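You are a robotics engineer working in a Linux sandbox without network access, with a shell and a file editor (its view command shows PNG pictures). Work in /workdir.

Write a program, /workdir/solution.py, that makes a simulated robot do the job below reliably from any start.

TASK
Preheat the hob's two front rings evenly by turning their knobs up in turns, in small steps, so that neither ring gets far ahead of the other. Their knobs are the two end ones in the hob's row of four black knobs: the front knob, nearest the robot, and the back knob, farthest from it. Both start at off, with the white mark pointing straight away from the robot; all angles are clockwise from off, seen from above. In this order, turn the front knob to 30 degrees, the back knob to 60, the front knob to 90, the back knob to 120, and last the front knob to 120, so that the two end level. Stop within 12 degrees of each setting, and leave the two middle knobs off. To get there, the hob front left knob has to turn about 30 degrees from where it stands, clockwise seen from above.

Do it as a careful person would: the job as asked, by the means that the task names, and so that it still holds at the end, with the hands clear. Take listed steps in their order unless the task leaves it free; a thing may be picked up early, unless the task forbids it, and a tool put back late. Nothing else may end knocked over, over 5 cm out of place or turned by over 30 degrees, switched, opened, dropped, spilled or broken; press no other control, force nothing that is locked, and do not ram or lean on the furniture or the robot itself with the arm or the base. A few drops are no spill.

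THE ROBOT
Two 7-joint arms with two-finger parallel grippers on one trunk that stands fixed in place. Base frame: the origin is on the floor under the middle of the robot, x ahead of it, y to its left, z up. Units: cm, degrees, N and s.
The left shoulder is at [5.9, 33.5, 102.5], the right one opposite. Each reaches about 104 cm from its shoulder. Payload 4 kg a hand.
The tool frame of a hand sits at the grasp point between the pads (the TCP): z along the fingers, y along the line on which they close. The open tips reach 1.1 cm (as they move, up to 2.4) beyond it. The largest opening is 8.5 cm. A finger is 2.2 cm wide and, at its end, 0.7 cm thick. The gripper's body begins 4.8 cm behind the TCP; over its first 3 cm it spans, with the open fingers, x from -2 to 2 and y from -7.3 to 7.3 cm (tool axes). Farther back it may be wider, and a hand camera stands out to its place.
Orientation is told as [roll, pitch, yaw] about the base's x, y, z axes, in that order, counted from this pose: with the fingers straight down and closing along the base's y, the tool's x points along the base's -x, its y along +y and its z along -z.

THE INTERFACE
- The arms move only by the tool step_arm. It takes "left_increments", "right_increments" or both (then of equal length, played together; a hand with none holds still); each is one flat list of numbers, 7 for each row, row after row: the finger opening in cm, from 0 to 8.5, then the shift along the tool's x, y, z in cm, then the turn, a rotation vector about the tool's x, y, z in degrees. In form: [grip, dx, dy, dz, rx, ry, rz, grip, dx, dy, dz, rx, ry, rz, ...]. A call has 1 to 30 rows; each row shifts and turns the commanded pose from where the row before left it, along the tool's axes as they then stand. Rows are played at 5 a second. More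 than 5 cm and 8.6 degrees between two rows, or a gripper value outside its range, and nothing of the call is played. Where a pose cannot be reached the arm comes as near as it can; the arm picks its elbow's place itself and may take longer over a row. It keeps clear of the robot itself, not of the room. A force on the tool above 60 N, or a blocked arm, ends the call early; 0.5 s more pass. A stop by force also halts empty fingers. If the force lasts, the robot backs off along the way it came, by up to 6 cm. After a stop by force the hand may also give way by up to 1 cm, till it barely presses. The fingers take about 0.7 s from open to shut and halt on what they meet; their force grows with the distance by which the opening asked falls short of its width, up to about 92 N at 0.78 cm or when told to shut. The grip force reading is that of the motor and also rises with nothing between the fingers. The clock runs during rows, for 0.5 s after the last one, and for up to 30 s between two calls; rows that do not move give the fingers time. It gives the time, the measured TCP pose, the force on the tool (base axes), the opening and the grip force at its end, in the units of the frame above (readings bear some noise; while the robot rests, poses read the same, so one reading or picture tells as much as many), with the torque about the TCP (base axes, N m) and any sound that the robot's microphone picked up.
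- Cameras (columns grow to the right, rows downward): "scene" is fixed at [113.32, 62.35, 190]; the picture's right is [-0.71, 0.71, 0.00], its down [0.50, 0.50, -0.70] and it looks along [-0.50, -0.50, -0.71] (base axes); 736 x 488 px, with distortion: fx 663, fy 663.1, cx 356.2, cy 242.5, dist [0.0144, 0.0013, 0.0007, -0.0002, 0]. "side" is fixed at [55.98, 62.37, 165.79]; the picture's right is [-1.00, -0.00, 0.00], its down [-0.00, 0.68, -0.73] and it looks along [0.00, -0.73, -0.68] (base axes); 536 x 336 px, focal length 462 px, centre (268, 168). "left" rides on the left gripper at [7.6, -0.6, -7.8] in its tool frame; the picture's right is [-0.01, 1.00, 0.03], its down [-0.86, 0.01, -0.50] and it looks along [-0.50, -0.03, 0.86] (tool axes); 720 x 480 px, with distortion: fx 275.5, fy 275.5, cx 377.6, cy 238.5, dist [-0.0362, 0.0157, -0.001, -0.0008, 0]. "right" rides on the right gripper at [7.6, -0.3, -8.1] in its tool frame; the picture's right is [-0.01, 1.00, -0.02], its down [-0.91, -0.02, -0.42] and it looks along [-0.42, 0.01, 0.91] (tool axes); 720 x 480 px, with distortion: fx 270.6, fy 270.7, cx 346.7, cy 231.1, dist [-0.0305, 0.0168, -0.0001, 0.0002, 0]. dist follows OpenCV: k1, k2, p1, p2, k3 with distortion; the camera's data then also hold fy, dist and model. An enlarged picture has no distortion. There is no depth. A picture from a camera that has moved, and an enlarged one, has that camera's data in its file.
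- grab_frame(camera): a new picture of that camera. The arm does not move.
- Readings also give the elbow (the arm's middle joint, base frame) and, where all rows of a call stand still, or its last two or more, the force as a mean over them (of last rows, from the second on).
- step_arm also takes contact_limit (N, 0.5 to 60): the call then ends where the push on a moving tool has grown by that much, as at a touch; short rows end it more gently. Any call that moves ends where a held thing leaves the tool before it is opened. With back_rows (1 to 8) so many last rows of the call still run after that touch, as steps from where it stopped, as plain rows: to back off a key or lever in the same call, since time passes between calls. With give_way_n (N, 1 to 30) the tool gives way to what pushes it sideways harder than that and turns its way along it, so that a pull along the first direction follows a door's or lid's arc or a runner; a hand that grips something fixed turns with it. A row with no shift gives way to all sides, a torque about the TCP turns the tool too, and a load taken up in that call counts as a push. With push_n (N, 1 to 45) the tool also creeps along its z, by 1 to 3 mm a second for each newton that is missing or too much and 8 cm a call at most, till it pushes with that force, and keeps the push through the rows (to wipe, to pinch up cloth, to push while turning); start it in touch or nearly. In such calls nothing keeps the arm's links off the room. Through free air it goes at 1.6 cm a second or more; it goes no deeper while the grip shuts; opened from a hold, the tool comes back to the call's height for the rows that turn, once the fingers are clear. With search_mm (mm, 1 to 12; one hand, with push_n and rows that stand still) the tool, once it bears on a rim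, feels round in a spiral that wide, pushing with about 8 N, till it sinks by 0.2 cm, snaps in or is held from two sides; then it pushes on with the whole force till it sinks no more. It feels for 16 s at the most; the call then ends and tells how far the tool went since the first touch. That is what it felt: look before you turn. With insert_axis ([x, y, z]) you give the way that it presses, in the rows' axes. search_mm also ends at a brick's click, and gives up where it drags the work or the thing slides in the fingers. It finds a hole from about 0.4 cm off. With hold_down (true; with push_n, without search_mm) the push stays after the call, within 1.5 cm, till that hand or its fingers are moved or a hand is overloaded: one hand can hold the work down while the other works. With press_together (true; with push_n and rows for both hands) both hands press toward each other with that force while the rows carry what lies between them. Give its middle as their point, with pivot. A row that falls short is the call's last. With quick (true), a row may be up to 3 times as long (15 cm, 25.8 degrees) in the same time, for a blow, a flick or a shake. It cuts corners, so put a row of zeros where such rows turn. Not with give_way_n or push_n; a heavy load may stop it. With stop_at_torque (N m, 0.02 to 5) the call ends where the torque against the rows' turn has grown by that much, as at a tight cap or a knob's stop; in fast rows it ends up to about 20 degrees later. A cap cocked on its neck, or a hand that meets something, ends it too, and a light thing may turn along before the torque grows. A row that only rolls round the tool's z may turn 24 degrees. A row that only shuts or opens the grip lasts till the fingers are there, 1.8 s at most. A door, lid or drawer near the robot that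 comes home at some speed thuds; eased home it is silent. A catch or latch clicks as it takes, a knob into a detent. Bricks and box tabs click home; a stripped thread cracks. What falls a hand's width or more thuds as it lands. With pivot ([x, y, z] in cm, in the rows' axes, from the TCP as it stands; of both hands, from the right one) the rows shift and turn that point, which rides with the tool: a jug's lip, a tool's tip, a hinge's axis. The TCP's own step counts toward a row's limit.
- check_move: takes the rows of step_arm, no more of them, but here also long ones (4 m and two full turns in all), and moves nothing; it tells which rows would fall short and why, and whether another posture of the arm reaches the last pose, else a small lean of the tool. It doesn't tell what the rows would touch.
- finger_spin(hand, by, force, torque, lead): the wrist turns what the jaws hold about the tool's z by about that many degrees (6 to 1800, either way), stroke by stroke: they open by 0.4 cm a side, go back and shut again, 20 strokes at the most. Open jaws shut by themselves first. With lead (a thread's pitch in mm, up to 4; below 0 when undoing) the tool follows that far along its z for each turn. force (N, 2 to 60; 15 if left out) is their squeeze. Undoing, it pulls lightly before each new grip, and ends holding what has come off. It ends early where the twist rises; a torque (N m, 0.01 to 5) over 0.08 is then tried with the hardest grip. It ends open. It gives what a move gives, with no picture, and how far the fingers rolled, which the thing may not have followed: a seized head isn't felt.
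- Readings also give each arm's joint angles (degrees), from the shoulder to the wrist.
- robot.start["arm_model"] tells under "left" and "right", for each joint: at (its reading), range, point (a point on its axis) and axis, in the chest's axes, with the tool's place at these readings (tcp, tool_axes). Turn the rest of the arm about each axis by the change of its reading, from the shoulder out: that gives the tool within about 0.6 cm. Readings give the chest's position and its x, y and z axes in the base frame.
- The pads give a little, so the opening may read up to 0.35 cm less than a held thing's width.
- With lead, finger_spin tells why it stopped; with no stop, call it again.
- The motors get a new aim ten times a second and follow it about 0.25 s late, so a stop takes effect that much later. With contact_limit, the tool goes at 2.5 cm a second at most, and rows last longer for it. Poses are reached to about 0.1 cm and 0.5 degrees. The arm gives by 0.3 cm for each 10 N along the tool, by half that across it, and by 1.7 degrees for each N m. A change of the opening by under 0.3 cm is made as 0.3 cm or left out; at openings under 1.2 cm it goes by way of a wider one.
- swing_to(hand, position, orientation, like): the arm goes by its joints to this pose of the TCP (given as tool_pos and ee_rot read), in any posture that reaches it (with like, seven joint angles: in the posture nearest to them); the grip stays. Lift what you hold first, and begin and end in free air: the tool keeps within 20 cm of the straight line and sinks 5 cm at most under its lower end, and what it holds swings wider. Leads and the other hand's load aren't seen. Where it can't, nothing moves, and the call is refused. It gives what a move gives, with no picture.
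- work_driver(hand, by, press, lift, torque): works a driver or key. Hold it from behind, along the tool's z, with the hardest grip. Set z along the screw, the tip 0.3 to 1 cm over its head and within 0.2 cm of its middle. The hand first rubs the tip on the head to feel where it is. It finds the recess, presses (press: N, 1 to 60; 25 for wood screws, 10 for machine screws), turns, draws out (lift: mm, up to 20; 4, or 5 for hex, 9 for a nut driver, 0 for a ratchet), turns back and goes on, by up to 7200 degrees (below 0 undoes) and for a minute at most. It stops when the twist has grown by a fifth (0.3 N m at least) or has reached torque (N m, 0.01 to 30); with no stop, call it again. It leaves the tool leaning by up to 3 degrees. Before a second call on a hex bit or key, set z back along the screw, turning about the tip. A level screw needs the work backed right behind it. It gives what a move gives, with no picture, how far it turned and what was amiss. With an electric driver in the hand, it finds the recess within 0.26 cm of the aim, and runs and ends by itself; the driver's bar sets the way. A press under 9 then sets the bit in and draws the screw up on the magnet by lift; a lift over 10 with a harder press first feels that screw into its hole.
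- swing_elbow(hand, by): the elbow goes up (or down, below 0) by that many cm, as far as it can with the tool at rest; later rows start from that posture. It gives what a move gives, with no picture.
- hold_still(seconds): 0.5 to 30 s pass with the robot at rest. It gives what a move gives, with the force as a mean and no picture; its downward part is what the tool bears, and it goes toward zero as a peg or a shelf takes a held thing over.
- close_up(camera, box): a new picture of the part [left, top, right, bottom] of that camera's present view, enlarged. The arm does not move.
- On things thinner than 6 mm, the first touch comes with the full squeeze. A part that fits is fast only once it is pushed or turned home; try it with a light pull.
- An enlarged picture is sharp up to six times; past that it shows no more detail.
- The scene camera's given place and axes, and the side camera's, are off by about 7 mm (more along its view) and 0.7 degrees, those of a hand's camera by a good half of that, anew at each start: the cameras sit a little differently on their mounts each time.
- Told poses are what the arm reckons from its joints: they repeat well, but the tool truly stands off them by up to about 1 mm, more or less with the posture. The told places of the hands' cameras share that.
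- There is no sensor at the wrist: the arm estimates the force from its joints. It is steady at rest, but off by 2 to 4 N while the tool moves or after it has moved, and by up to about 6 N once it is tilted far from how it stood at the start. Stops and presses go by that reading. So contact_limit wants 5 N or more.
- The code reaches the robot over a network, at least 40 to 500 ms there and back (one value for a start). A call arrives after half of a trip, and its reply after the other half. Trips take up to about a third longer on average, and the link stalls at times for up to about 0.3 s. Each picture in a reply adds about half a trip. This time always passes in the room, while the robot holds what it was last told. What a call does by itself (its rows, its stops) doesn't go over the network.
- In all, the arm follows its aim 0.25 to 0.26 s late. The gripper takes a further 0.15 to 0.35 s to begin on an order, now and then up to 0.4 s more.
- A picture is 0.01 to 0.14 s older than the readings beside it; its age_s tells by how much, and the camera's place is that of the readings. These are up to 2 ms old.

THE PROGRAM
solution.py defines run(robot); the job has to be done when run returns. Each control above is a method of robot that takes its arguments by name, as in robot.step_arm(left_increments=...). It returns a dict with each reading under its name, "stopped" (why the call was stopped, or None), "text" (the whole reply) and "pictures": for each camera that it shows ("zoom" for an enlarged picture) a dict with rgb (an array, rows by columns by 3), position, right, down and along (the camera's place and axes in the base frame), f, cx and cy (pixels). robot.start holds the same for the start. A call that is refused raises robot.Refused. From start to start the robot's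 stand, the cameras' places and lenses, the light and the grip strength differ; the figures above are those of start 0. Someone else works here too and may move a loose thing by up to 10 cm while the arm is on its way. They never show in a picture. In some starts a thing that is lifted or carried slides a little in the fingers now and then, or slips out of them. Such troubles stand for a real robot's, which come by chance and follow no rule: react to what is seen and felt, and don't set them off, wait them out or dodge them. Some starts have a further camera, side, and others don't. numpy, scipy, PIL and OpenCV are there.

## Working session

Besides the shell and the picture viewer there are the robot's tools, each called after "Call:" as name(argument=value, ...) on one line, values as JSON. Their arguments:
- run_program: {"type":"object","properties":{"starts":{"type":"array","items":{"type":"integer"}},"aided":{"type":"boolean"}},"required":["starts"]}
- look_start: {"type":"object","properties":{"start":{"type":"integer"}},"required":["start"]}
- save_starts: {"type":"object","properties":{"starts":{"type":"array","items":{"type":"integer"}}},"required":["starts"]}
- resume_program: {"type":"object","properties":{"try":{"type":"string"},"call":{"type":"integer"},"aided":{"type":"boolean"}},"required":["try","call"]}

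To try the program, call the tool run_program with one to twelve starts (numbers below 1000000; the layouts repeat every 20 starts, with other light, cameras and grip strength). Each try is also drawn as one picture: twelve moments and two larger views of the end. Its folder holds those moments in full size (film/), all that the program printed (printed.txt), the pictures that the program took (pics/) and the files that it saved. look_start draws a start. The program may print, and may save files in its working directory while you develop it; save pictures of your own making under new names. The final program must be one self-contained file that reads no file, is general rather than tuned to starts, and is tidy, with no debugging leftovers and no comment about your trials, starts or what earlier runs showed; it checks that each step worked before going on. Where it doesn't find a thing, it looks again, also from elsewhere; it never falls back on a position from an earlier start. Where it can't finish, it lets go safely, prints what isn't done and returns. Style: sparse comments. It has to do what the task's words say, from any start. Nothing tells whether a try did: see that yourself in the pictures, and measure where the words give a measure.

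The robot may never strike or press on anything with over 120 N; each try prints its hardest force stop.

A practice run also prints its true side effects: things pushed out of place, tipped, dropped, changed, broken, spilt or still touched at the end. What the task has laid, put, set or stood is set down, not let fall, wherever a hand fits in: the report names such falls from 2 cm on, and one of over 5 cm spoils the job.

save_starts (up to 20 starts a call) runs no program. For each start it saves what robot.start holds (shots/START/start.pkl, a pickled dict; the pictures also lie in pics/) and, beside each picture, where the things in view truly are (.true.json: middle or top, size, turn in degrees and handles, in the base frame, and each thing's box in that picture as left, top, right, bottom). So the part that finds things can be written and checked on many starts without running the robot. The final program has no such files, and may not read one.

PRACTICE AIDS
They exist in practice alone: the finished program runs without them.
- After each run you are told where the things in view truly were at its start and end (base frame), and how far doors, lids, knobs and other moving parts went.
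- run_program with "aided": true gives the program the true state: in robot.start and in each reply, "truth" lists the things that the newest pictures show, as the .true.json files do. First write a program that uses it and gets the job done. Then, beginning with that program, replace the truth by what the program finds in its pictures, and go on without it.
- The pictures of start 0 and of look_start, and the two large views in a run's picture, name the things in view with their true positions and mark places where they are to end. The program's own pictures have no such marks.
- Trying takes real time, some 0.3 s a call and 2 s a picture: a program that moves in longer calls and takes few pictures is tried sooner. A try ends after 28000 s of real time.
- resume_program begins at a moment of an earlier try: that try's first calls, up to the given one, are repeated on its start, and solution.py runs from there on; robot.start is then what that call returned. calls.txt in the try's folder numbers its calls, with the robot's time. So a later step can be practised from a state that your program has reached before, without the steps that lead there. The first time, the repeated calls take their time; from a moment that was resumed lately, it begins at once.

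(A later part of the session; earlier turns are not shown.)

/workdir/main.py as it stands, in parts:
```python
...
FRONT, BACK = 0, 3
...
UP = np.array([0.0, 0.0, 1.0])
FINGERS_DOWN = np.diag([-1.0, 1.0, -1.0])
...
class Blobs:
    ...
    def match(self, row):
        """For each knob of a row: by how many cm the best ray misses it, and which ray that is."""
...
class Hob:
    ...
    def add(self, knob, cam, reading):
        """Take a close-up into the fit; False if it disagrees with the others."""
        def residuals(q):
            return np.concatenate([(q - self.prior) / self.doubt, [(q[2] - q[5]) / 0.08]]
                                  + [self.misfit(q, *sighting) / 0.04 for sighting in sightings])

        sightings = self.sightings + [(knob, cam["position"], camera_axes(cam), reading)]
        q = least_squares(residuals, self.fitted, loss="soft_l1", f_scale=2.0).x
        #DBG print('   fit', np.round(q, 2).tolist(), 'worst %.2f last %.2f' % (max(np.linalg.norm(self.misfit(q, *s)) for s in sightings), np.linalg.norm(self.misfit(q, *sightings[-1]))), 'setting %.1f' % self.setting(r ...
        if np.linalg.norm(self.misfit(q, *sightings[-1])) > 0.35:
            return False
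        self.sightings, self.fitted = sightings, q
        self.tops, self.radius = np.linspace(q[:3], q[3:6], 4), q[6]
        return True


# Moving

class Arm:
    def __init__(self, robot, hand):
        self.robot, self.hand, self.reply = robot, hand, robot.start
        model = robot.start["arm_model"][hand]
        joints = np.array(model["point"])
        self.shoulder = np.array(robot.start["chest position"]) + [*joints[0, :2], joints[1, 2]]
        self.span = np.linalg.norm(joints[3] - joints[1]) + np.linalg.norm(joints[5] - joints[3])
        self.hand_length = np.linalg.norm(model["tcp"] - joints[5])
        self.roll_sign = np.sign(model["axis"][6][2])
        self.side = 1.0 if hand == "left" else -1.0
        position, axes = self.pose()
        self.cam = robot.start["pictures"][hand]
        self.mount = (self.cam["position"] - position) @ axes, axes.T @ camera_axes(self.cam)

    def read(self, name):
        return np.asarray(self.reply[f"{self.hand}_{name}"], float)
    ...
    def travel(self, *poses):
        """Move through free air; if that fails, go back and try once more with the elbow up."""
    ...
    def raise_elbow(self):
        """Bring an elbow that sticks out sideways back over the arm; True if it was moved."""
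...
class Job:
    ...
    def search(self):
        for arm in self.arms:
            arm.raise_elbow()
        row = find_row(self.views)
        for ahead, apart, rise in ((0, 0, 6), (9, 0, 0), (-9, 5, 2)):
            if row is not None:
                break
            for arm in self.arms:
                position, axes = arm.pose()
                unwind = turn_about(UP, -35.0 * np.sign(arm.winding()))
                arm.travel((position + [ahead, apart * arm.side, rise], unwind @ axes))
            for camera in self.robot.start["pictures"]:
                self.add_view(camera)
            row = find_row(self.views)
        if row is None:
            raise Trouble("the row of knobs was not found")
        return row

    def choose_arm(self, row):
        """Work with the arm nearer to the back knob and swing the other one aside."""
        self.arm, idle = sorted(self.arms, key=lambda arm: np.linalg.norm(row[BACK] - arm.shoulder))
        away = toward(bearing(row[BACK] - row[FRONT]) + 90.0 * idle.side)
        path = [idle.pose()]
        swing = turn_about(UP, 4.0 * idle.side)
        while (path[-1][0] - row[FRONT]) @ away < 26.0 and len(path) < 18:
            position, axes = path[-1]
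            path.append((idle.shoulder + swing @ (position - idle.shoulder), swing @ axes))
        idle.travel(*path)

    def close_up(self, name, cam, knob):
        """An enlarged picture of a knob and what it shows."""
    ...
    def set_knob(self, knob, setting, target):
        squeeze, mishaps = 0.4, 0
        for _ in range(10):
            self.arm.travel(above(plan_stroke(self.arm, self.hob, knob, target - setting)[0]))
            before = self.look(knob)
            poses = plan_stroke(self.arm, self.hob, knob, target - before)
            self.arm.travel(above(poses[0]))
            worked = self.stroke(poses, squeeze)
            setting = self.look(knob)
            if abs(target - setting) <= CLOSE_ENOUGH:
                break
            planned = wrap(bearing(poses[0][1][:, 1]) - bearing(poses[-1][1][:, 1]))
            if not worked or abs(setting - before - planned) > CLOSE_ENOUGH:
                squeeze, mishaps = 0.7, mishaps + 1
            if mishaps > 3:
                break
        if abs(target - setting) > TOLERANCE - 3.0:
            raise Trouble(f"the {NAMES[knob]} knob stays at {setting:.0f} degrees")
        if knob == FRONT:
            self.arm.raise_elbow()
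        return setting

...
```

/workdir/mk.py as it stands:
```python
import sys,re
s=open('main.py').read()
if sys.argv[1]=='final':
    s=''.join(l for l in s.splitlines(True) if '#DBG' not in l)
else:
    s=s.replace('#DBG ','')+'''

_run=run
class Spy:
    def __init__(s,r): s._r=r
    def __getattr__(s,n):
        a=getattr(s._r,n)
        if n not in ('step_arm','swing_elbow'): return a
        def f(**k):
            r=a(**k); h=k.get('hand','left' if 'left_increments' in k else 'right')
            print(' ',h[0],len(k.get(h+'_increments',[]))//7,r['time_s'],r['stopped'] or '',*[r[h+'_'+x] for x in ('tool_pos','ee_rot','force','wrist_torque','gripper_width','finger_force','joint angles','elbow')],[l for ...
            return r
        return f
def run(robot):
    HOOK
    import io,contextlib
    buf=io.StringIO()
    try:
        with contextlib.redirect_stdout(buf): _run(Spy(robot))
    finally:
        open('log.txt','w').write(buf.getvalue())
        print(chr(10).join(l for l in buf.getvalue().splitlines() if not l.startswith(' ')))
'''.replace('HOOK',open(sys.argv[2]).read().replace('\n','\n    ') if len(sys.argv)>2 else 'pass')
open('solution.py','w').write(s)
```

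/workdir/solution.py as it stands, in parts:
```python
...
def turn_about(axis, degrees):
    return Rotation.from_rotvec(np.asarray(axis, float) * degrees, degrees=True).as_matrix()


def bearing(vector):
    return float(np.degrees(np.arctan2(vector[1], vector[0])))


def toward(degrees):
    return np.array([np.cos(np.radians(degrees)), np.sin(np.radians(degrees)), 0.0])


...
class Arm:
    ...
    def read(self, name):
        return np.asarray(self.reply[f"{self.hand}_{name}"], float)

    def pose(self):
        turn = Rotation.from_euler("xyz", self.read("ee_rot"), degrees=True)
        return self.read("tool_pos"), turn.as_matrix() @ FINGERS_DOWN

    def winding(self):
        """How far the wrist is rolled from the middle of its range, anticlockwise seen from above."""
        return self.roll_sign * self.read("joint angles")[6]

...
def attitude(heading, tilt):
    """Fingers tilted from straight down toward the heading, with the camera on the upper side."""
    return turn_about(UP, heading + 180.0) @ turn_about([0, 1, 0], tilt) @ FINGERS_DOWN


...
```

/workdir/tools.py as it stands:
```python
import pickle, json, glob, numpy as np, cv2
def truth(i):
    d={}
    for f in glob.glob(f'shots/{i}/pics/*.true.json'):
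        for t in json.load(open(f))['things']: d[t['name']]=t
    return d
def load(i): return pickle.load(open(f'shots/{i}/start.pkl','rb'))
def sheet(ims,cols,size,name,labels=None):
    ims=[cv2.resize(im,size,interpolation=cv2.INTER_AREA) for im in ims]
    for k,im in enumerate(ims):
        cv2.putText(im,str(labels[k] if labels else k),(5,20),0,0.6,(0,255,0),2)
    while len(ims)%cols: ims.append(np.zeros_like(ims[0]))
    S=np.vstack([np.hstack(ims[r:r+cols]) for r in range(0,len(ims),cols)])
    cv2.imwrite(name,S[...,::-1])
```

Call:
run_program(starts=[9,3,7,4,6,19])

```text
start 9: the program ran to its end; ended at 129 s after 66 calls; force stops 0; side effects: none; picture: runs/008_start9/film.png
truly, at the start (base frame, cm): hob front left knob middle [41.2, -32.2, 101.7], turned to 180.0 degrees (shut 180.0, open 0.0); hob front right knob middle [72.4, -57.6, 101.7], turned to 180.0 degrees (shut 180.0, open 0.0); hob back left knob middle [51.6, -40.7, 101.7], turned to 180.0 degrees (shut 180.0, open 0.0); hob back right knob middle [62.0, -49.2, 101.7], turned to 180.0 degrees (shut 180.0, open 0.0); spice drawer middle [61.4, -5.6, 84.1], slid to 4.45 (shut 0.0, open 37.8)
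truly, at the end (base frame, cm): hob front left knob middle [41.2, -32.2, 101.7], turned to 60.3 degrees (shut 180.0, open 0.0); hob front right knob middle [72.4, -57.6, 101.7], turned to 59.7 degrees (shut 180.0, open 0.0); hob back left knob middle [51.6, -40.7, 101.7], turned to 180.0 degrees (shut 180.0, open 0.0); hob back right knob middle [62.0, -49.2, 101.7], turned to 180.0 degrees (shut 180.0, open 0.0); spice drawer middle [61.4, -5.6, 84.1], slid to 4.45 (shut 0.0, open 37.8)
truly, parts that move: hob front left knob turns from 180 (shut) to 0 (open) degrees: 180 at the start, 60.3 to 180 on the way, 60.3 at the end; hob front right knob turns from 180 (shut) to 0 (open) degrees: 180 at the start, 59.7 to 180 on the way, 59.7 at the end; hob back left knob turns from 180 (shut) to 0 (open) degrees: 180 at the start, 180 to 180 on the way, 180 at the end; hob back right knob turns from 180 (shut) to 0 (open) degrees: 180 at the start, 180 to 180 on the way, 180 at the end; spice drawer slides from 0 (shut) to 378 (open) mm: 44.5 at the start, 44.5 to 44.5 on the way, 44.5 at the end
front knob set to 30: its mark reads 29.9 degrees
back knob set to 60: its mark reads 59.8 degrees
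front knob set to 90: its mark reads 90.6 degrees
back knob set to 120: its mark reads 120.7 degrees
front knob set to 120: its mark reads 120.3 degrees

start 3: the program ran to its end; ended at 103 s after 62 calls; force stops 0; side effects: none; picture: runs/008_start3/film.png
truly, at the start (base frame, cm): hob front left knob middle [38.1, -31.0, 91.0], turned to 180.0 degrees (shut 180.0, open 0.0); hob front right knob middle [62.7, -50.7, 91.0], turned to 180.0 degrees (shut 180.0, open 0.0); hob back left knob middle [46.3, -37.5, 91.0], turned to 180.0 degrees (shut 180.0, open 0.0); hob back right knob middle [54.5, -44.1, 91.0], turned to 180.0 degrees (shut 180.0, open 0.0)
truly, at the end (base frame, cm): hob front left knob middle [38.1, -31.0, 91.0], turned to 59.4 degrees (shut 180.0, open 0.0); hob front right knob middle [62.7, -50.7, 91.0], turned to 59.3 degrees (shut 180.0, open 0.0); hob back left knob middle [46.3, -37.5, 91.0], turned to 180.0 degrees (shut 180.0, open 0.0); hob back right knob middle [54.5, -44.1, 91.0], turned to 180.0 degrees (shut 180.0, open 0.0)
truly, parts that move: hob front left knob turns from 180 (shut) to 0 (open) degrees: 180 at the start, 59.4 to 180 on the way, 59.4 at the end; hob front right knob turns from 180 (shut) to 0 (open) degrees: 180 at the start, 59 to 180 on the way, 59.3 at the end; hob back left knob turns from 180 (shut) to 0 (open) degrees: 180 at the start, 180 to 180 on the way, 180 at the end; hob back right knob turns from 180 (shut) to 0 (open) degrees: 180 at the start, 180 to 180 on the way, 180 at the end
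front knob set to 30: its mark reads 30.3 degrees
back knob set to 60: its mark reads 59.9 degrees
front knob set to 90: its mark reads 88.9 degrees
back knob set to 120: its mark reads 119.9 degrees
front knob set to 120: its mark reads 119.6 degrees

start 7: the program ran to its end; ended at 19 s after 8 calls; force stops 0; side effects: none; picture: runs/008_start7/film.png
truly, at the start (base frame, cm): hob front left knob middle [50.2, -3.4, 102.2], turned to 180.0 degrees (shut 180.0, open 0.0); hob front right knob middle [85.7, -2.0, 102.2], turned to 180.0 degrees (shut 180.0, open 0.0); hob back left knob middle [62.0, -2.9, 102.2], turned to 180.0 degrees (shut 180.0, open 0.0); hob back right knob middle [73.8, -2.5, 102.2], turned to 180.0 degrees (shut 180.0, open 0.0)
truly, at the end (base frame, cm): hob front left knob middle [50.2, -3.4, 102.2], turned to 180.0 degrees (shut 180.0, open 0.0); hob front right knob middle [85.7, -2.0, 102.2], turned to 180.0 degrees (shut 180.0, open 0.0); hob back left knob middle [62.0, -2.9, 102.2], turned to 180.0 degrees (shut 180.0, open 0.0); hob back right knob middle [73.8, -2.5, 102.2], turned to 180.0 degrees (shut 180.0, open 0.0)
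truly, parts that move: hob front left knob turns from 180 (shut) to 0 (open) degrees: 180 at the start, 180 to 180 on the way, 180 at the end; hob front right knob turns from 180 (shut) to 0 (open) degrees: 180 at the start, 180 to 180 on the way, 180 at the end; hob back left knob turns from 180 (shut) to 0 (open) degrees: 180 at the start, 180 to 180 on the way, 180 at the end; hob back right knob turns from 180 (shut) to 0 (open) degrees: 180 at the start, 180 to 180 on the way, 180 at the end
stopped: the right hand did not get there: out of reach
not done: front knob to 30 degrees
not done: back knob to 60 degrees
not done: front knob to 90 degrees
not done: back knob to 120 degrees
not done: front knob to 120 degrees

start 4: the program ran to its end; ended at 105 s after 60 calls; force stops 0; side effects: none; picture: runs/008_start4/film.png
truly, at the start (base frame, cm): hob front left knob middle [49.1, -16.3, 88.4], turned to 180.0 degrees (shut 180.0, open 0.0); hob front right knob middle [82.6, -18.6, 88.4], turned to 180.0 degrees (shut 180.0, open 0.0); hob back left knob middle [60.3, -17.1, 88.4], turned to 180.0 degrees (shut 180.0, open 0.0); hob back right knob middle [71.4, -17.9, 88.4], turned to 180.0 degrees (shut 180.0, open 0.0)
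truly, at the end (base frame, cm): hob front left knob middle [49.1, -16.3, 88.4], turned to 90.3 degrees (shut 180.0, open 0.0); hob front right knob middle [82.6, -18.6, 88.4], turned to 60.6 degrees (shut 180.0, open 0.0); hob back right knob middle [71.4, -17.9, 88.4], turned to 180.0 degrees (shut 180.0, open 0.0); hob back left knob middle [60.3, -17.1, 88.4], turned to 180.0 degrees (shut 180.0, open 0.0)
truly, parts that move: hob front left knob turns from 180 (shut) to 0 (open) degrees: 180 at the start, 90.3 to 180 on the way, 90.3 at the end; hob front right knob turns from 180 (shut) to 0 (open) degrees: 180 at the start, 60.6 to 180 on the way, 60.6 at the end; hob back left knob turns from 180 (shut) to 0 (open) degrees: 180 at the start, 180 to 180 on the way, 180 at the end; hob back right knob turns from 180 (shut) to 0 (open) degrees: 180 at the start, 180 to 180 on the way, 180 at the end
front knob set to 30: its mark reads 30.9 degrees
back knob set to 60: its mark reads 59.4 degrees
front knob set to 90: its mark reads 89.9 degrees
stopped: the right hand did not get there: out of reach
not done: back knob to 120 degrees
not done: front knob to 120 degrees

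start 6: the program ran to its end; ended at 122 s after 67 calls; force stops 0; side effects: none; picture: runs/008_start6/film.png
truly, at the start (base frame, cm): hob front left knob middle [54.3, -25.7, 98.0], turned to 180.0 degrees (shut 180.0, open 0.0); hob front right knob middle [93.8, -30.1, 98.0], turned to 180.0 degrees (shut 180.0, open 0.0); hob back left knob middle [67.5, -27.2, 98.0], turned to 180.0 degrees (shut 180.0, open 0.0)
truly, at the end (base frame, cm): hob front left knob middle [54.3, -25.7, 98.0], turned to 59.7 degrees (shut 180.0, open 0.0); hob front right knob middle [93.8, -30.1, 98.0], turned to 59.4 degrees (shut 180.0, open 0.0); hob back left knob middle [67.5, -27.2, 98.0], turned to 180.0 degrees (shut 180.0, open 0.0); hob back right knob middle [80.6, -28.6, 98.0], turned to 180.0 degrees (shut 180.0, open 0.0)
truly, parts that move: hob front left knob turns from 180 (shut) to 0 (open) degrees: 180 at the start, 59.7 to 180 on the way, 59.7 at the end; hob front right knob turns from 180 (shut) to 0 (open) degrees: 180 at the start, 59 to 180 on the way, 59.4 at the end; hob back left knob turns from 180 (shut) to 0 (open) degrees: 180 at the start, 180 to 180 on the way, 180 at the end; hob back right knob turns from 180 (shut) to 0 (open) degrees: 180 at the start, 180 to 180 on the way, 180 at the end; spice drawer slides from 0 (shut) to 369 (open) mm: 30.6 at the start, 30.6 to 30.6 on the way, 30.6 at the end
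front knob set to 30: its mark reads 30.3 degrees
back knob set to 60: its mark reads 59.1 degrees
front knob set to 90: its mark reads 90.4 degrees
back knob set to 120: its mark reads 120.9 degrees
front knob set to 120: its mark reads 120.2 degrees

start 19: the program ran to its end; ended at 109 s after 65 calls; force stops 0; side effects: none; picture: runs/008_start19/film.png
truly, at the start (base frame, cm): hob front left knob middle [46.9, -3.2, 89.0], turned to 180.0 degrees (shut 180.0, open 0.0); hob front right knob middle [82.6, -2.1, 89.0], turned to 180.0 degrees (shut 180.0, open 0.0); hob back left knob middle [58.8, -2.9, 89.0], turned to 180.0 degrees (shut 180.0, open 0.0); hob back right knob middle [70.7, -2.5, 89.0], turned to 180.0 degrees (shut 180.0, open 0.0)
truly, at the end (base frame, cm): hob front left knob middle [46.9, -3.2, 89.0], turned to 60.6 degrees (shut 180.0, open 0.0); hob front right knob middle [82.6, -2.1, 89.0], turned to 60.5 degrees (shut 180.0, open 0.0); hob back left knob middle [58.8, -2.9, 89.0], turned to 180.0 degrees (shut 180.0, open 0.0); hob back right knob middle [70.7, -2.5, 89.0], turned to 180.0 degrees (shut 180.0, open 0.0)
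truly, parts that move: hob front left knob turns from 180 (shut) to 0 (open) degrees: 180 at the start, 60.6 to 180 on the way, 60.6 at the end; hob front right knob turns from 180 (shut) to 0 (open) degrees: 180 at the start, 60.5 to 180 on the way, 60.5 at the end; hob back left knob turns from 180 (shut) to 0 (open) degrees: 180 at the start, 180 to 180 on the way, 180 at the end; hob back right knob turns from 180 (shut) to 0 (open) degrees: 180 at the start, 180 to 180 on the way, 180 at the end
front knob set to 30: its mark reads 29.8 degrees
back knob set to 60: its mark reads 60.8 degrees
front knob set to 90: its mark reads 89.5 degrees
back knob set to 120: its mark reads 119.0 degrees
front knob set to 120: its mark reads 119.8 degrees
```

```bash
cd /workdir; python3 summ.py 008; cat > mv.py <<'E'
import sys,re
for l in open(sys.argv[1]+'/log.txt'):
    if re.match(r'  [lr] \d',l):
        m=re.findall(r'\[[-\d., ]+\]',l); print(l[:l.index('[')].strip()[:90],*[x.replace(', ',' ') for x in (m[0],m[1],m[4],m[5])])
    elif 'plan' in l or not l.startswith(' '): print(l.rstrip())
E
python3 mv.py runs/008_start7; python3 mv.py runs/008_start4 | grep -v plan | sed -n '1,8p;22,200p'
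```

```text
3 Fmax 5 Tz 0.21 elbow off 27 z+41 hand off 4 err [0.12, 0.06, 0.02, 0.16, 0.04] reads 18 fits 16 rim 0.65 white 1.45 rival 0.07 slope 0.22 worst 0.06 tilt 30.0 parts 1.0 stops 0
4 Fmax 6 Tz 0.36 elbow off 31 z+26 hand off 14 err [0.1, 0.03, 0.04, 0.1, 0.05] reads 13 fits 13 rim 0.65 white 1.34 rival 0.03 slope 0.11 worst 0.04 tilt 30.0 parts 1.0 stops 1
6 Fmax 5 Tz 0.26 elbow off 21 z+23 hand off 6 err [0.08, 0.06, 0.08, 0.09, 0.03] reads 18 fits 16 rim 0.65 white 1.27 rival 0.03 slope 0.20 worst 0.04 tilt 50.0 parts 1.0 stops 0
7 Fmax 2 Tz 0.19 elbow off 44 z+35 hand off 20 err [0.0, 0.0, 0.0, 0.0, 0.0] reads 1 fits 0 rim nan white nan rival nan slope nan worst nan tilt nan parts nan stops 1
9 Fmax 5 Tz 0.30 elbow off 29 z+28 hand off 9 err [0.06, 0.01, 0.08, 0.15, 0.06] reads 18 fits 16 rim 0.62 white 1.44 rival 0.06 slope 0.15 worst 0.05 tilt 30.0 parts 1.0 stops 0
19 Fmax 6 Tz 0.27 elbow off 25 z+34 hand off 3 err [0.09, 0.04, 0.08, 0.04, 0.01] reads 18 fits 16 rim 0.68 white 1.37 rival 0.06 slope 0.14 worst 0.04 tilt 36.0 parts 1.0 stops 0
r 0 1.9 [39.51 -23.41 116.75] [0.1 0.1 -0.2] [130.8 -10.9 103.4 80.6 10.6 96.7 153.9] [11.78 -37.71 143.91]
l 5 3.7 [38.29 23.66 116.74] [0.2 0.0 16.0] [2.3 3.8 -15.0 80.5 1.1 95.9 146.8] [8.6 33.51 144.5]
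r 7 6.3 [45.91 -8.44 116.8] [0.2 0.1 3.2] [175.2 -39.8 92.9 57.5 43.6 112.6 122.1] [32.39 -33.99 135.21]
r 11 9.1 [39.41 -23.41 116.84] [0.0 0.0 0.0] [134.0 -31.3 74.4 80.6 31.4 106.1 127.4] [21.61 -47.71 138.69]
r 0 11.5 [39.44 -23.37 116.85] [0.0 0.1 -0.1] [139.9 -6.8 119.0 80.4 5.9 96.2 159.8] [10.4 -34.7 144.32]
r 7 14.0 [45.97 -8.46 116.86] [0.0 0.0 2.9] [175.5 -39.0 94.8 57.2 42.6 112.1 122.7] [31.99 -33.79 135.59]
r 11 16.8 [39.39 -23.42 116.79] [0.5 0.0 -0.4] [134.6 -33.3 72.0 80.9 33.0 107.0 124.8] [22.58 -48.4 138.01]
r 0 18.8 [39.42 -23.37 116.75] [0.4 0.0 -0.4] [128.4 -12.2 98.9 80.9 11.8 96.8 151.7] [12.09 -38.69 143.71]
stopped: the right hand did not get there: out of reach
not done: front knob to 30 degrees
not done: back knob to 60 degrees
not done: front knob to 90 degrees
not done: back knob to 120 degrees
not done: front knob to 120 degrees
r 0 2.1 [45.33 -29.9 106.28] [0.0 0.1 0.2] [141.4 -16.3 127.2 91.1 13.0 79.2 164.7] [15.8 -38.8 143.0]
l 3 3.5 [46.78 11.45 111.29] [0.1 0.0 4.1] [16.4 21.6 -18.2 68.4 6.6 91.0 142.7] [20.91 29.21 141.68]
r 5 5.2 [45.0 -18.1 102.85] [-0.3 0.3 -9.1] [160.1 -22.5 125.8 91.8 18.7 75.8 133.8] [21.2 -36.89 141.48]
r 3 7.8 [48.76 -16.17 97.38] [0.3 0.0 -9.0] [165.0 -31.9 126.6 91.1 26.5 70.4 127.8] [27.51 -37.19 138.49]
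r 11 11.3 [48.71 -16.27 97.51] [0.2 0.2 -83.9] [165.1 -31.4 127.3 91.2 26.1 70.3 53.4] [27.2 -37.02 138.7]
r 11 14.8 [48.98 -16.29 97.26] [0.2 -0.1 -159.1] [166.2 -31.7 128.5 90.6 26.1 70.5 -21.5] [27.51 -36.68 138.49]
r 0 16.6 [48.98 -16.31 97.29] [0.2 -0.1 -159.0] [169.4 -29.8 134.6 90.5 22.4 69.2 -18.0] [26.51 -35.19 139.2]
r 11 19.6 [79.63 -20.67 97.4] [0.0 29.9 -149.7] [160.6 -54.5 124.8 60.1 39.9 53.7 4.8] [38.52 -42.78 127.4]
r 3 51.2 [82.13 -18.81 90.79] [-0.2 26.2 -140.1] [165.7 -65.7 121.7 47.1 43.0 60.9 18.0] [43.3 -41.0 120.31]
r 15 55.0 [82.05 -18.41 90.83] [0.0 26.3 160.9] [175.4 -72.5 100.7 47.3 93.0 81.4 -61.7] [45.9 -34.9 115.68]
r 3 56.9 [82.0 -18.33 90.82] [0.0 26.3 161.4] [175.1 -72.5 100.7 47.8 92.9 81.2 -61.5] [45.9 -35.1 115.81]
r 3 58.2 [79.93 -17.88 96.6] [-0.3 25.9 160.8] [175.2 -71.0 89.6 47.8 98.9 90.6 -61.0] [45.51 -35.09 116.79]
back knob set to 60: its mark reads 59.4 degrees
r 11 61.8 [48.99 -16.36 97.56] [0.3 -0.3 -129.3] [157.8 -61.7 79.3 90.5 61.4 99.5 -22.6] [40.4 -45.91 123.0]
r 1 63.4 [49.07 -16.25 97.57] [0.2 0.2 -128.9] [157.7 -61.9 79.1 90.7 61.6 99.2 -22.3] [40.41 -45.99 122.89]
r 8 66.8 [48.98 -16.34 90.46] [-0.1 0.1 -129.1] [157.2 -67.6 83.4 97.6 66.8 93.0 -25.8] [42.12 -47.0 119.1]
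r 3 68.7 [49.0 -16.36 90.46] [-0.1 0.1 -129.1] [157.1 -67.6 83.4 97.6 66.9 93.0 -25.8] [42.12 -47.0 119.1]
r 15 72.4 [49.0 -16.3 90.47] [0.2 -0.4 171.4] [156.9 -60.1 92.6 97.0 60.2 84.5 -80.3] [39.69 -46.1 123.99]
r 3 74.0 [49.02 -16.28 90.6] [0.2 -0.5 171.3] [156.9 -60.0 92.5 96.8 60.0 84.7 -80.3] [39.69 -46.1 123.99]
r 3 75.3 [49.07 -16.31 97.58] [0.1 -0.4 171.2] [156.5 -54.9 88.1 90.1 54.5 91.7 -76.4] [37.7 -45.52 127.22]
r 0 78.3 [49.01 -16.26 97.57] [0.0 -0.4 171.3] [168.3 -30.4 132.9 89.8 22.9 70.3 -48.2] [26.79 -35.61 139.0]
front knob set to 90: its mark reads 89.9 degrees
r 11 81.2 [80.18 -20.61 97.91] [0.1 25.8 -138.8] [163.1 -61.1 116.2 45.8 43.7 69.0 19.2] [41.4 -42.18 123.28]
r 1 82.7 [80.15 -20.59 97.79] [0.2 26.4 -138.9] [162.4 -60.8 116.1 47.3 43.7 67.6 18.6] [41.2 -42.59 123.5]
r 8 86.4 [82.0 -18.96 90.71] [0.3 25.8 -138.8] [165.2 -66.4 119.5 47.1 45.4 62.0 18.3] [43.42 -41.3 119.91]
r 3 88.3 [82.0 -18.92 90.8] [0.2 25.8 -139.0] [165.3 -66.4 119.5 46.9 45.4 62.2 18.3] [43.49 -41.3 119.8]
r 16 92.3 [81.93 -18.34 90.83] [-0.3 25.7 160.2] [175.4 -73.5 97.9 46.7 95.1 83.1 -61.8] [46.11 -35.0 115.01]
r 3 94.4 [81.93 -18.33 90.84] [-0.3 25.7 160.2] [175.4 -73.5 97.9 46.7 95.1 83.1 -61.9] [46.11 -35.0 115.01]
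r 3 95.7 [80.4 -18.08 95.39] [-0.4 25.7 160.2] [175.4 -72.1 89.8 47.1 99.5 89.9 -61.2] [45.8 -35.09 116.01]
r 4 97.1 [81.94 -18.42 90.9] [-0.3 25.7 160.2] [175.4 -75.7 91.6 46.6 101.0 86.1 -61.4] [46.59 -35.08 113.51]
r 0 98.2 [81.92 -18.42 90.9] [-0.3 25.7 160.2] [175.3 -74.9 93.9 46.7 98.8 85.0 -61.6] [46.41 -35.1 114.1]
r 3 99.2 [80.71 -18.09 94.44] [-0.5 26.0 159.7] [175.3 -70.6 96.2 47.6 94.4 86.1 -62.4] [45.51 -35.0 117.01]
r 3 100.5 [81.89 -18.35 90.71] [-0.3 25.7 160.1] [175.3 -75.2 93.4 47.0 99.4 85.2 -61.9] [46.5 -35.11 113.8]
r 0 101.5 [81.88 -18.34 90.72] [-0.3 25.7 160.2] [175.2 -75.2 93.4 47.1 99.4 85.2 -61.9] [46.49 -35.21 113.89]
stopped: the right hand did not get there: out of reach
not done: back knob to 120 degrees
not done: front knob to 120 degrees
r 3 102.8 [81.88 -18.33 90.72] [-0.3 25.7 160.2] [175.2 -75.2 93.4 47.1 99.4 85.2 -61.9] [46.49 -35.21 113.89]
r 3 105.0 [80.71 -18.13 94.3] [-0.3 25.8 159.7] [175.4 -70.6 96.7 47.4 94.0 86.1 -62.4] [45.5 -34.9 116.98]
```

```bash
cd /workdir; cat > t2.py <<'E'
from tools import *
from solution import *
class R: pass
def fk(m,q):
    P=np.array(m['point']+[m['tcp']],float);A=np.array(m['axis'],float);T=np.array(m['tool_axes']).T
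    for j in range(7):
        M=turn_about(A[j],q[j]-m['at'][j]);P[j+1:]=P[j]+(P[j+1:]-P[j])@M.T;A[j+1:]=A[j+1:]@M.T;T=M@T
    return P+[0,0,102.5],T
out=[]
for i in range(100):
    r=R();r.start=load(i);t=truth(i);F=np.array(t['hob front left knob']['centre']);B=np.array(t['hob front right knob']['centre']);n=toward(bearing(B-F)-90)
    a=min([Arm(r,'left'),Arm(r,'right')],key=lambda a:np.linalg.norm(B-a.shoulder));m=r.start['arm_model'][a.hand]
    q=a.read('joint angles');p,X=a.pose();b=bearing(p-a.shoulder);w=np.clip(a.winding(),-150,150);G=attitude(b+w,0)
    like=np.array([m['axis'][0][2]*b,180-q[3]-q[5],0,q[3],0,q[5],w*a.roll_sign])
    def res(x):
        P,T=fk(m,x);return np.r_[P[-1]-p,Rotation.from_matrix(T.T@G).as_rotvec(degrees=True),0.003*(x-like)]
    x=least_squares(res,like).x
    path=[fk(m,q+(x-q)*s)[0] for s in np.linspace(0,1,20)]
    out.append((max(np.linalg.norm(P[-1]-p) for P in path),i,a.hand,q.round().tolist(),x.round().tolist(),'sink %.1f'%(p[2]-min(P[-1,2] for P in path)),'elbow %.0f->max %.0f'%((path[0][3]-F)@n,max((P[3]-F)@n for P in path)),'hand %.0f'%max((P[-1]-F)@n for P in path)))
for o in sorted(out)[::-1][:7]: print(*o)
print(max(np.abs(np.array(o[4])[[2,4]]).max() for o in out))
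E
python3 t2.py
```

```text
12.694989760210776 24 right [131.0, -32.0, 93.0, 87.0, 32.0, 91.0, 143.0] [6.0, 12.0, 0.0, 85.0, -0.0, 82.0, 143.0] sink -0.0 elbow 34->max 35 hand 15
12.294857270327224 4 right [129.0, -32.0, 93.0, 91.0, 32.0, 87.0, 143.0] [4.0, 12.0, 0.0, 90.0, -0.0, 78.0, 143.0] sink -0.0 elbow 35->max 36 hand 16
8.449846265765927 92 right [114.0, -27.0, 84.0, 84.0, 27.0, 98.0, 153.0] [-3.0, 6.0, 0.0, 82.0, -0.0, 92.0, 150.0] sink -0.0 elbow 42->max 42 hand 26
8.296352154898443 28 right [129.0, -30.0, 72.0, 78.0, 30.0, 109.0, 131.0] [13.0, 3.0, 0.0, 77.0, -0.0, 100.0, 131.0] sink 0.0 elbow 40->max 41 hand 18
8.155322714797965 7 right [132.0, -27.0, 80.0, 81.0, 27.0, 103.0, 133.0] [16.0, 5.0, 0.0, 79.0, -0.0, 96.0, 133.0] sink -0.0 elbow 41->max 42 hand 21
7.532744468877257 8 right [130.0, -25.0, 80.0, 77.0, 25.0, 106.0, 136.0] [15.0, 5.0, 0.0, 75.0, -0.0, 100.0, 137.0] sink -0.0 elbow 38->max 38 hand 16
6.334499771493187 33 right [129.0, -20.0, 86.0, 80.0, 21.0, 100.0, 142.0] [16.0, 5.0, 0.0, 79.0, -0.0, 96.0, 142.0] sink -0.0 elbow 40->max 41 hand 20
0.0
```

```bash
cd /workdir; cat > ed.py <<'E'
s=open('main.py').read()
def rep(a,b):
    global s
    assert s.count(a)==1,(s.count(a),a)
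    s=s.replace(a,b);open('main.py','w').write(s)
def between(a,b,new):
    global s
    i=s.index(a);j=s.index(b,i);s=s[:i]+new+s[j:];open('main.py','w').write(s)
E
python3 - <<'E'
from ed import *
rep('''        self.roll_sign = np.sign(model["axis"][6][2])
''','''        self.swing_sign, self.roll_sign = np.sign(np.array(model["axis"])[[0, 6], 2])
''')
rep('''            return False
        return True


def attitude''','''            return False
        return True

    def straighten(self):
        """With the fingers about straight down: bring the arm upright and mid-range in its joints."""
        self.raise_elbow()
        joints = self.read("joint angles")
        if abs(joints[2]) < 45.0 and abs(joints[4]) < 45.0:
            return
        position, axes = self.pose()
        outward, winding = bearing(position - self.shoulder), np.clip(self.winding(), -150.0, 150.0)
        axes = turn_about(UP, outward + winding - bearing(axes[:, 0])) @ axes
        plain = [self.swing_sign * outward, 180.0 - joints[3] - abs(joints[5]), 0.0,
                 joints[3], 0.0, abs(joints[5]), self.roll_sign * winding]
        orientation = Rotation.from_matrix(axes @ FINGERS_DOWN).as_euler("xyz", degrees=True)
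        try:
            self.reply = self.robot.swing_to(hand=self.hand, position=position.tolist(),
                                             orientation=orientation.tolist(), like=list(map(float, plain)))
        except self.robot.Refused as refusal:
            print(f"the {self.hand} arm keeps its posture: {refusal}")


def attitude''')
rep('''        idle.travel(*path)
''','''        idle.travel(*path)
        self.arm.straighten()
''')
rep('''        if knob == FRONT:
            self.arm.raise_elbow()''','''        if knob == FRONT:
            self.arm.straighten()''')
rep('''        arm.raise_elbow()
        for angle in (40''','''        arm.straighten()
        for angle in (40''')
E
sed -i "s/('step_arm','swing_elbow')/('step_arm','swing_elbow','swing_to')/; s/r\['time_s'\],r/r['time_s'],n[6:] if 'swing' in n else '',r/" mk.py; python3 mk.py dbg
```

```text
(no output)
```

Call:
run_program(starts=[7,4,92,1,25])

```text
start 7: the program ran to its end; ended at 124 s after 68 calls; force stops 0; side effects: none; picture: runs/009_start7/film.png
truly, at the start (base frame, cm): hob front left knob middle [50.2, -3.4, 102.2], turned to 180.0 degrees (shut 180.0, open 0.0); hob front right knob middle [85.7, -2.0, 102.2], turned to 180.0 degrees (shut 180.0, open 0.0); hob back left knob middle [62.0, -2.9, 102.2], turned to 180.0 degrees (shut 180.0, open 0.0); hob back right knob middle [73.8, -2.5, 102.2], turned to 180.0 degrees (shut 180.0, open 0.0)
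truly, at the end (base frame, cm): hob front left knob middle [50.2, -3.4, 102.2], turned to 60.2 degrees (shut 180.0, open 0.0); hob front right knob middle [85.7, -2.0, 102.2], turned to 60.2 degrees (shut 180.0, open 0.0); hob back left knob middle [62.0, -2.9, 102.2], turned to 180.0 degrees (shut 180.0, open 0.0); hob back right knob middle [73.8, -2.5, 102.2], turned to 180.0 degrees (shut 180.0, open 0.0)
truly, parts that move: hob front left knob turns from 180 (shut) to 0 (open) degrees: 180 at the start, 60.2 to 180 on the way, 60.2 at the end; hob front right knob turns from 180 (shut) to 0 (open) degrees: 180 at the start, 60.2 to 180 on the way, 60.2 at the end; hob back left knob turns from 180 (shut) to 0 (open) degrees: 180 at the start, 180 to 180 on the way, 180 at the end; hob back right knob turns from 180 (shut) to 0 (open) degrees: 180 at the start, 180 to 180 on the way, 180 at the end
front knob set to 30: its mark reads 30.4 degrees
back knob set to 60: its mark reads 59.6 degrees
front knob set to 90: its mark reads 90.1 degrees
back knob set to 120: its mark reads 119.7 degrees
front knob set to 120: its mark reads 119.5 degrees

start 4: the program ran to its end; ended at 123 s after 68 calls; force stops 0; side effects: none; picture: runs/009_start4/film.png
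truly, at the start (base frame, cm): hob front left knob middle [49.1, -16.3, 88.4], turned to 180.0 degrees (shut 180.0, open 0.0); hob front right knob middle [82.6, -18.6, 88.4], turned to 180.0 degrees (shut 180.0, open 0.0); hob back left knob middle [60.3, -17.1, 88.4], turned to 180.0 degrees (shut 180.0, open 0.0); hob back right knob middle [71.4, -17.9, 88.4], turned to 180.0 degrees (shut 180.0, open 0.0)
truly, at the end (base frame, cm): hob front left knob middle [49.1, -16.3, 88.4], turned to 60.3 degrees (shut 180.0, open 0.0); hob front right knob middle [82.6, -18.6, 88.4], turned to 60.0 degrees (shut 180.0, open 0.0); hob back left knob middle [60.3, -17.1, 88.4], turned to 180.0 degrees (shut 180.0, open 0.0); hob back right knob middle [71.4, -17.9, 88.4], turned to 180.0 degrees (shut 180.0, open 0.0)
truly, parts that move: hob front left knob turns from 180 (shut) to 0 (open) degrees: 180 at the start, 60.3 to 180 on the way, 60.3 at the end; hob front right knob turns from 180 (shut) to 0 (open) degrees: 180 at the start, 60 to 180 on the way, 60 at the end; hob back left knob turns from 180 (shut) to 0 (open) degrees: 180 at the start, 180 to 180 on the way, 180 at the end; hob back right knob turns from 180 (shut) to 0 (open) degrees: 180 at the start, 180 to 180 on the way, 180 at the end
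front knob set to 30: its mark reads 28.1 degrees
back knob set to 60: its mark reads 60.2 degrees
front knob set to 90: its mark reads 88.5 degrees
back knob set to 120: its mark reads 120.4 degrees
front knob set to 120: its mark reads 119.9 degrees

start 92: the program ran to its end; ended at 129 s after 67 calls; force stops 0; side effects: none; picture: runs/009_start92/film.png
truly, at the start (base frame, cm): hob front left knob middle [45.9, -10.5, 99.9], turned to 180.0 degrees (shut 180.0, open 0.0); hob front right knob middle [84.3, -14.7, 99.9], turned to 180.0 degrees (shut 180.0, open 0.0); hob back left knob middle [58.7, -11.9, 99.9], turned to 180.0 degrees (shut 180.0, open 0.0); spice drawer middle [51.3, 21.3, 82.6], slid to 0.0 (shut 0.0, open 37.3); hob back right knob middle [71.5, -13.3, 99.9], turned to 180.0 degrees (shut 180.0, open 0.0)
truly, at the end (base frame, cm): hob front left knob middle [45.9, -10.5, 99.9], turned to 60.3 degrees (shut 180.0, open 0.0); hob front right knob middle [84.3, -14.7, 99.9], turned to 59.3 degrees (shut 180.0, open 0.0); hob back left knob middle [58.7, -11.9, 99.9], turned to 180.0 degrees (shut 180.0, open 0.0); hob back right knob middle [71.5, -13.3, 99.9], turned to 180.0 degrees (shut 180.0, open 0.0)
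truly, parts that move: hob front left knob turns from 180 (shut) to 0 (open) degrees: 180 at the start, 60.3 to 180 on the way, 60.3 at the end; hob front right knob turns from 180 (shut) to 0 (open) degrees: 180 at the start, 59.2 to 180 on the way, 59.3 at the end; hob back left knob turns from 180 (shut) to 0 (open) degrees: 180 at the start, 180 to 180 on the way, 180 at the end; spice drawer slides from 0 (shut) to 373 (open) mm: 0 at the start, 0 to 0 on the way, 0 at the end; hob back right knob turns from 180 (shut) to 0 (open) degrees: 180 at the start, 180 to 180 on the way, 180 at the end
front knob set to 30: its mark reads 30.0 degrees
back knob set to 60: its mark reads 60.2 degrees
front knob set to 90: its mark reads 90.4 degrees
back knob set to 120: its mark reads 120.5 degrees
front knob set to 120: its mark reads 119.6 degrees

start 1: the program ran to its end; ended at 117 s after 70 calls; force stops 0; side effects: none; picture: runs/009_start1/film.png
truly, at the start (base frame, cm): hob front left knob middle [53.1, -7.5, 90.4], turned to 180.0 degrees (shut 180.0, open 0.0); hob front right knob middle [86.7, -8.1, 90.4], turned to 180.0 degrees (shut 180.0, open 0.0); hob back left knob middle [64.3, -7.7, 90.4], turned to 180.0 degrees (shut 180.0, open 0.0); hob back right knob middle [75.5, -7.9, 90.4], turned to 180.0 degrees (shut 180.0, open 0.0)
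truly, at the end (base frame, cm): hob front left knob middle [53.1, -7.5, 90.4], turned to 60.3 degrees (shut 180.0, open 0.0); hob front right knob middle [86.7, -8.1, 90.4], turned to 60.7 degrees (shut 180.0, open 0.0); hob back left knob middle [64.3, -7.7, 90.4], turned to 180.0 degrees (shut 180.0, open 0.0); hob back right knob middle [75.5, -7.9, 90.4], turned to 180.0 degrees (shut 180.0, open 0.0)
truly, parts that move: hob front left knob turns from 180 (shut) to 0 (open) degrees: 180 at the start, 60.3 to 180 on the way, 60.3 at the end; hob front right knob turns from 180 (shut) to 0 (open) degrees: 180 at the start, 60.7 to 180 on the way, 60.7 at the end; hob back left knob turns from 180 (shut) to 0 (open) degrees: 180 at the start, 180 to 180 on the way, 180 at the end; hob back right knob turns from 180 (shut) to 0 (open) degrees: 180 at the start, 180 to 180 on the way, 180 at the end
front knob set to 30: its mark reads 29.8 degrees
back knob set to 60: its mark reads 60.4 degrees
front knob set to 90: its mark reads 90.1 degrees
back knob set to 120: its mark reads 120.0 degrees
front knob set to 120: its mark reads 119.3 degrees

start 25: the program ran to its end; ended at 122 s after 66 calls; force stops 0; side effects: none; picture: runs/009_start25/film.png
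truly, at the start (base frame, cm): hob front left knob middle [42.2, -8.9, 90.4], turned to 180.0 degrees (shut 180.0, open 0.0); hob front right knob middle [77.4, -10.0, 90.4], turned to 180.0 degrees (shut 180.0, open 0.0); hob back left knob middle [53.9, -9.2, 90.4], turned to 180.0 degrees (shut 180.0, open 0.0); hob back right knob middle [65.7, -9.6, 90.4], turned to 180.0 degrees (shut 180.0, open 0.0)
truly, at the end (base frame, cm): hob front left knob middle [42.2, -8.9, 90.4], turned to 59.7 degrees (shut 180.0, open 0.0); hob front right knob middle [77.4, -10.0, 90.4], turned to 59.8 degrees (shut 180.0, open 0.0); hob back left knob middle [53.9, -9.2, 90.4], turned to 180.0 degrees (shut 180.0, open 0.0); hob back right knob middle [65.7, -9.6, 90.4], turned to 180.0 degrees (shut 180.0, open 0.0)
truly, parts that move: hob front left knob turns from 180 (shut) to 0 (open) degrees: 180 at the start, 59.7 to 180 on the way, 59.7 at the end; hob front right knob turns from 180 (shut) to 0 (open) degrees: 180 at the start, 59.8 to 180 on the way, 59.8 at the end; hob back left knob turns from 180 (shut) to 0 (open) degrees: 180 at the start, 180 to 180 on the way, 180 at the end; hob back right knob turns from 180 (shut) to 0 (open) degrees: 180 at the start, 180 to 180 on the way, 180 at the end
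front knob set to 30: its mark reads 29.8 degrees
back knob set to 60: its mark reads 59.6 degrees
front knob set to 90: its mark reads 90.1 degrees
back knob set to 120: its mark reads 120.2 degrees
front knob set to 120: its mark reads 120.1 degrees
```

```bash
cd /workdir; python3 summ.py 009; python3 mv.py runs/009_start7 | grep -v plan | sed -n '1,12p;18,26p'
```

```text
1 Fmax 6 Tz 0.37 elbow off 32 z+30 hand off 18 err [0.15, 0.03, 0.08, 0.17, 0.08] reads 18 fits 16 rim 0.71 white 1.25 rival 0.05 slope 0.24 worst 0.05 tilt 40.0 parts 1.0 stops 0
4 Fmax 5 Tz 0.46 elbow off 25 z+37 hand off 14 err [0.06, 0.04, 0.23, 0.05, 0.17] reads 18 fits 16 rim 0.67 white 1.26 rival 0.03 slope 0.26 worst 0.05 tilt 30.0 parts 1.0 stops 0
25 Fmax 6 Tz 0.24 elbow off 25 z+37 hand off 12 err [0.05, 0.03, 0.25, 0.08, 0.01] reads 18 fits 16 rim 0.67 white 1.41 rival 0.05 slope 0.13 worst 0.04 tilt 30.0 parts 1.0 stops 0
7 Fmax 6 Tz 0.43 elbow off 33 z+22 hand off 20 err [0.12, 0.06, 0.1, 0.08, 0.07] reads 18 fits 16 rim 0.69 white 1.30 rival 0.06 slope 0.17 worst 0.05 tilt 52.0 parts 1.0 stops 0
92 Fmax 6 Tz 0.26 elbow off 32 z+28 hand off 24 err [0.02, 0.03, 0.13, 0.05, 0.01] reads 18 fits 16 rim 0.67 white 1.33 rival 0.04 slope 0.14 worst 0.04 tilt 38.0 parts 1.0 stops 0
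r 0 1.9 elbow [39.51 -23.41 116.75] [0.1 0.1 -0.2] [130.8 -10.9 103.4 80.6 10.6 96.7 153.9] [11.78 -37.71 143.91]
l 5 3.7 [38.31 23.63 116.73] [0.2 0.0 16.0] [2.4 3.8 -15.0 80.5 1.1 95.9 146.8] [8.7 33.51 144.5]
r 0 5.9 elbow [39.53 -23.42 116.74] [0.1 0.1 -0.2] [162.9 -4.9 147.4 80.0 2.5 95.9 164.6] [9.61 -32.3 144.4]
r 0 13.2 to [39.5 -23.37 116.79] [0.0 0.0 -14.3] [18.0 4.9 2.4 79.1 -0.2 96.1 150.2] [9.59 -32.39 144.38]
r 7 15.3 [46.88 -5.86 116.89] [0.3 0.2 3.6] [30.3 26.4 -6.0 49.7 2.4 104.0 148.5] [22.39 -24.09 140.2]
r 3 17.4 [49.92 -3.44 111.1] [-0.2 -0.1 3.6] [31.0 31.3 -6.3 52.3 3.6 96.6 147.6] [25.01 -22.21 138.5]
r 11 20.7 [49.95 -3.49 111.36] [0.0 -0.2 -71.4] [37.2 31.1 7.1 52.0 -3.5 97.2 77.1] [23.72 -20.31 138.5]
r 11 24.0 [50.08 -3.48 111.07] [-0.1 0.0 -146.2] [44.2 31.7 22.7 52.9 -11.9 97.4 7.7] [22.38 -17.81 138.13]
r 11 27.4 [82.24 -5.38 111.05] [-0.1 45.9 -139.2] [16.0 44.4 10.0 45.8 -35.7 52.8 41.9] [34.49 -25.41 132.5]
r 6 29.9 [80.7 -1.83 110.89] [-0.7 46.3 -179.0] [45.9 47.0 43.6 48.3 -17.9 48.4 -18.0] [28.2 -11.2 130.78]
r 11 33.2 [50.02 -3.52 111.39] [0.3 -0.1 -130.9] [46.6 32.0 27.5 52.5 -14.0 98.2 24.4] [21.91 -17.01 137.99]
r 1 34.4 [50.06 -3.46 111.21] [0.0 0.0 -131.3] [46.4 32.1 27.5 52.8 -14.4 97.9 24.0] [22.0 -17.09 138.01]
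r 0 47.0 elbow [50.12 -3.5 111.27] [-0.1 -0.1 -161.1] [44.9 31.9 24.4 52.4 -12.8 97.9 -6.7] [22.29 -17.6 138.12]
front knob set to 30: its mark reads 30.4 degrees
r 11 50.5 [82.15 -6.17 111.31] [-0.2 50.0 -129.0] [7.6 46.3 0.0 44.4 -39.8 55.8 56.4] [36.2 -29.5 131.49]
r 1 52.0 [82.1 -6.45 111.37] [0.7 51.9 -127.8] [6.2 45.4 -1.9 47.6 -41.5 53.0 60.2] [35.8 -30.29 132.0]
r 9 56.7 [85.1 -2.74 104.37] [0.0 52.1 -128.8] [8.9 53.2 -2.8 44.8 -41.8 47.1 60.9] [39.32 -28.31 127.71]
r 3 59.0 [85.05 -2.71 104.36] [-0.1 52.1 -128.8] [8.9 53.2 -2.9 44.8 -41.8 47.1 61.0] [39.4 -28.3 127.7]
r 16 62.8 [84.7 -1.8 104.44] [-0.5 51.9 170.9] [51.2 60.7 62.4 46.4 -28.5 44.6 -29.0] [29.91 -4.78 122.61]
r 3 64.6 [84.66 -1.86 104.34] [-0.5 51.9 171.0] [51.2 60.6 62.3 46.7 -28.5 44.3 -28.8] [29.8 -4.7 122.6]
r 3 65.9 [80.03 -1.1 111.33] [0.3 51.9 171.6] [56.5 53.7 64.6 49.0 -24.6 49.8 -28.8] [25.6 -4.9 126.9]
```

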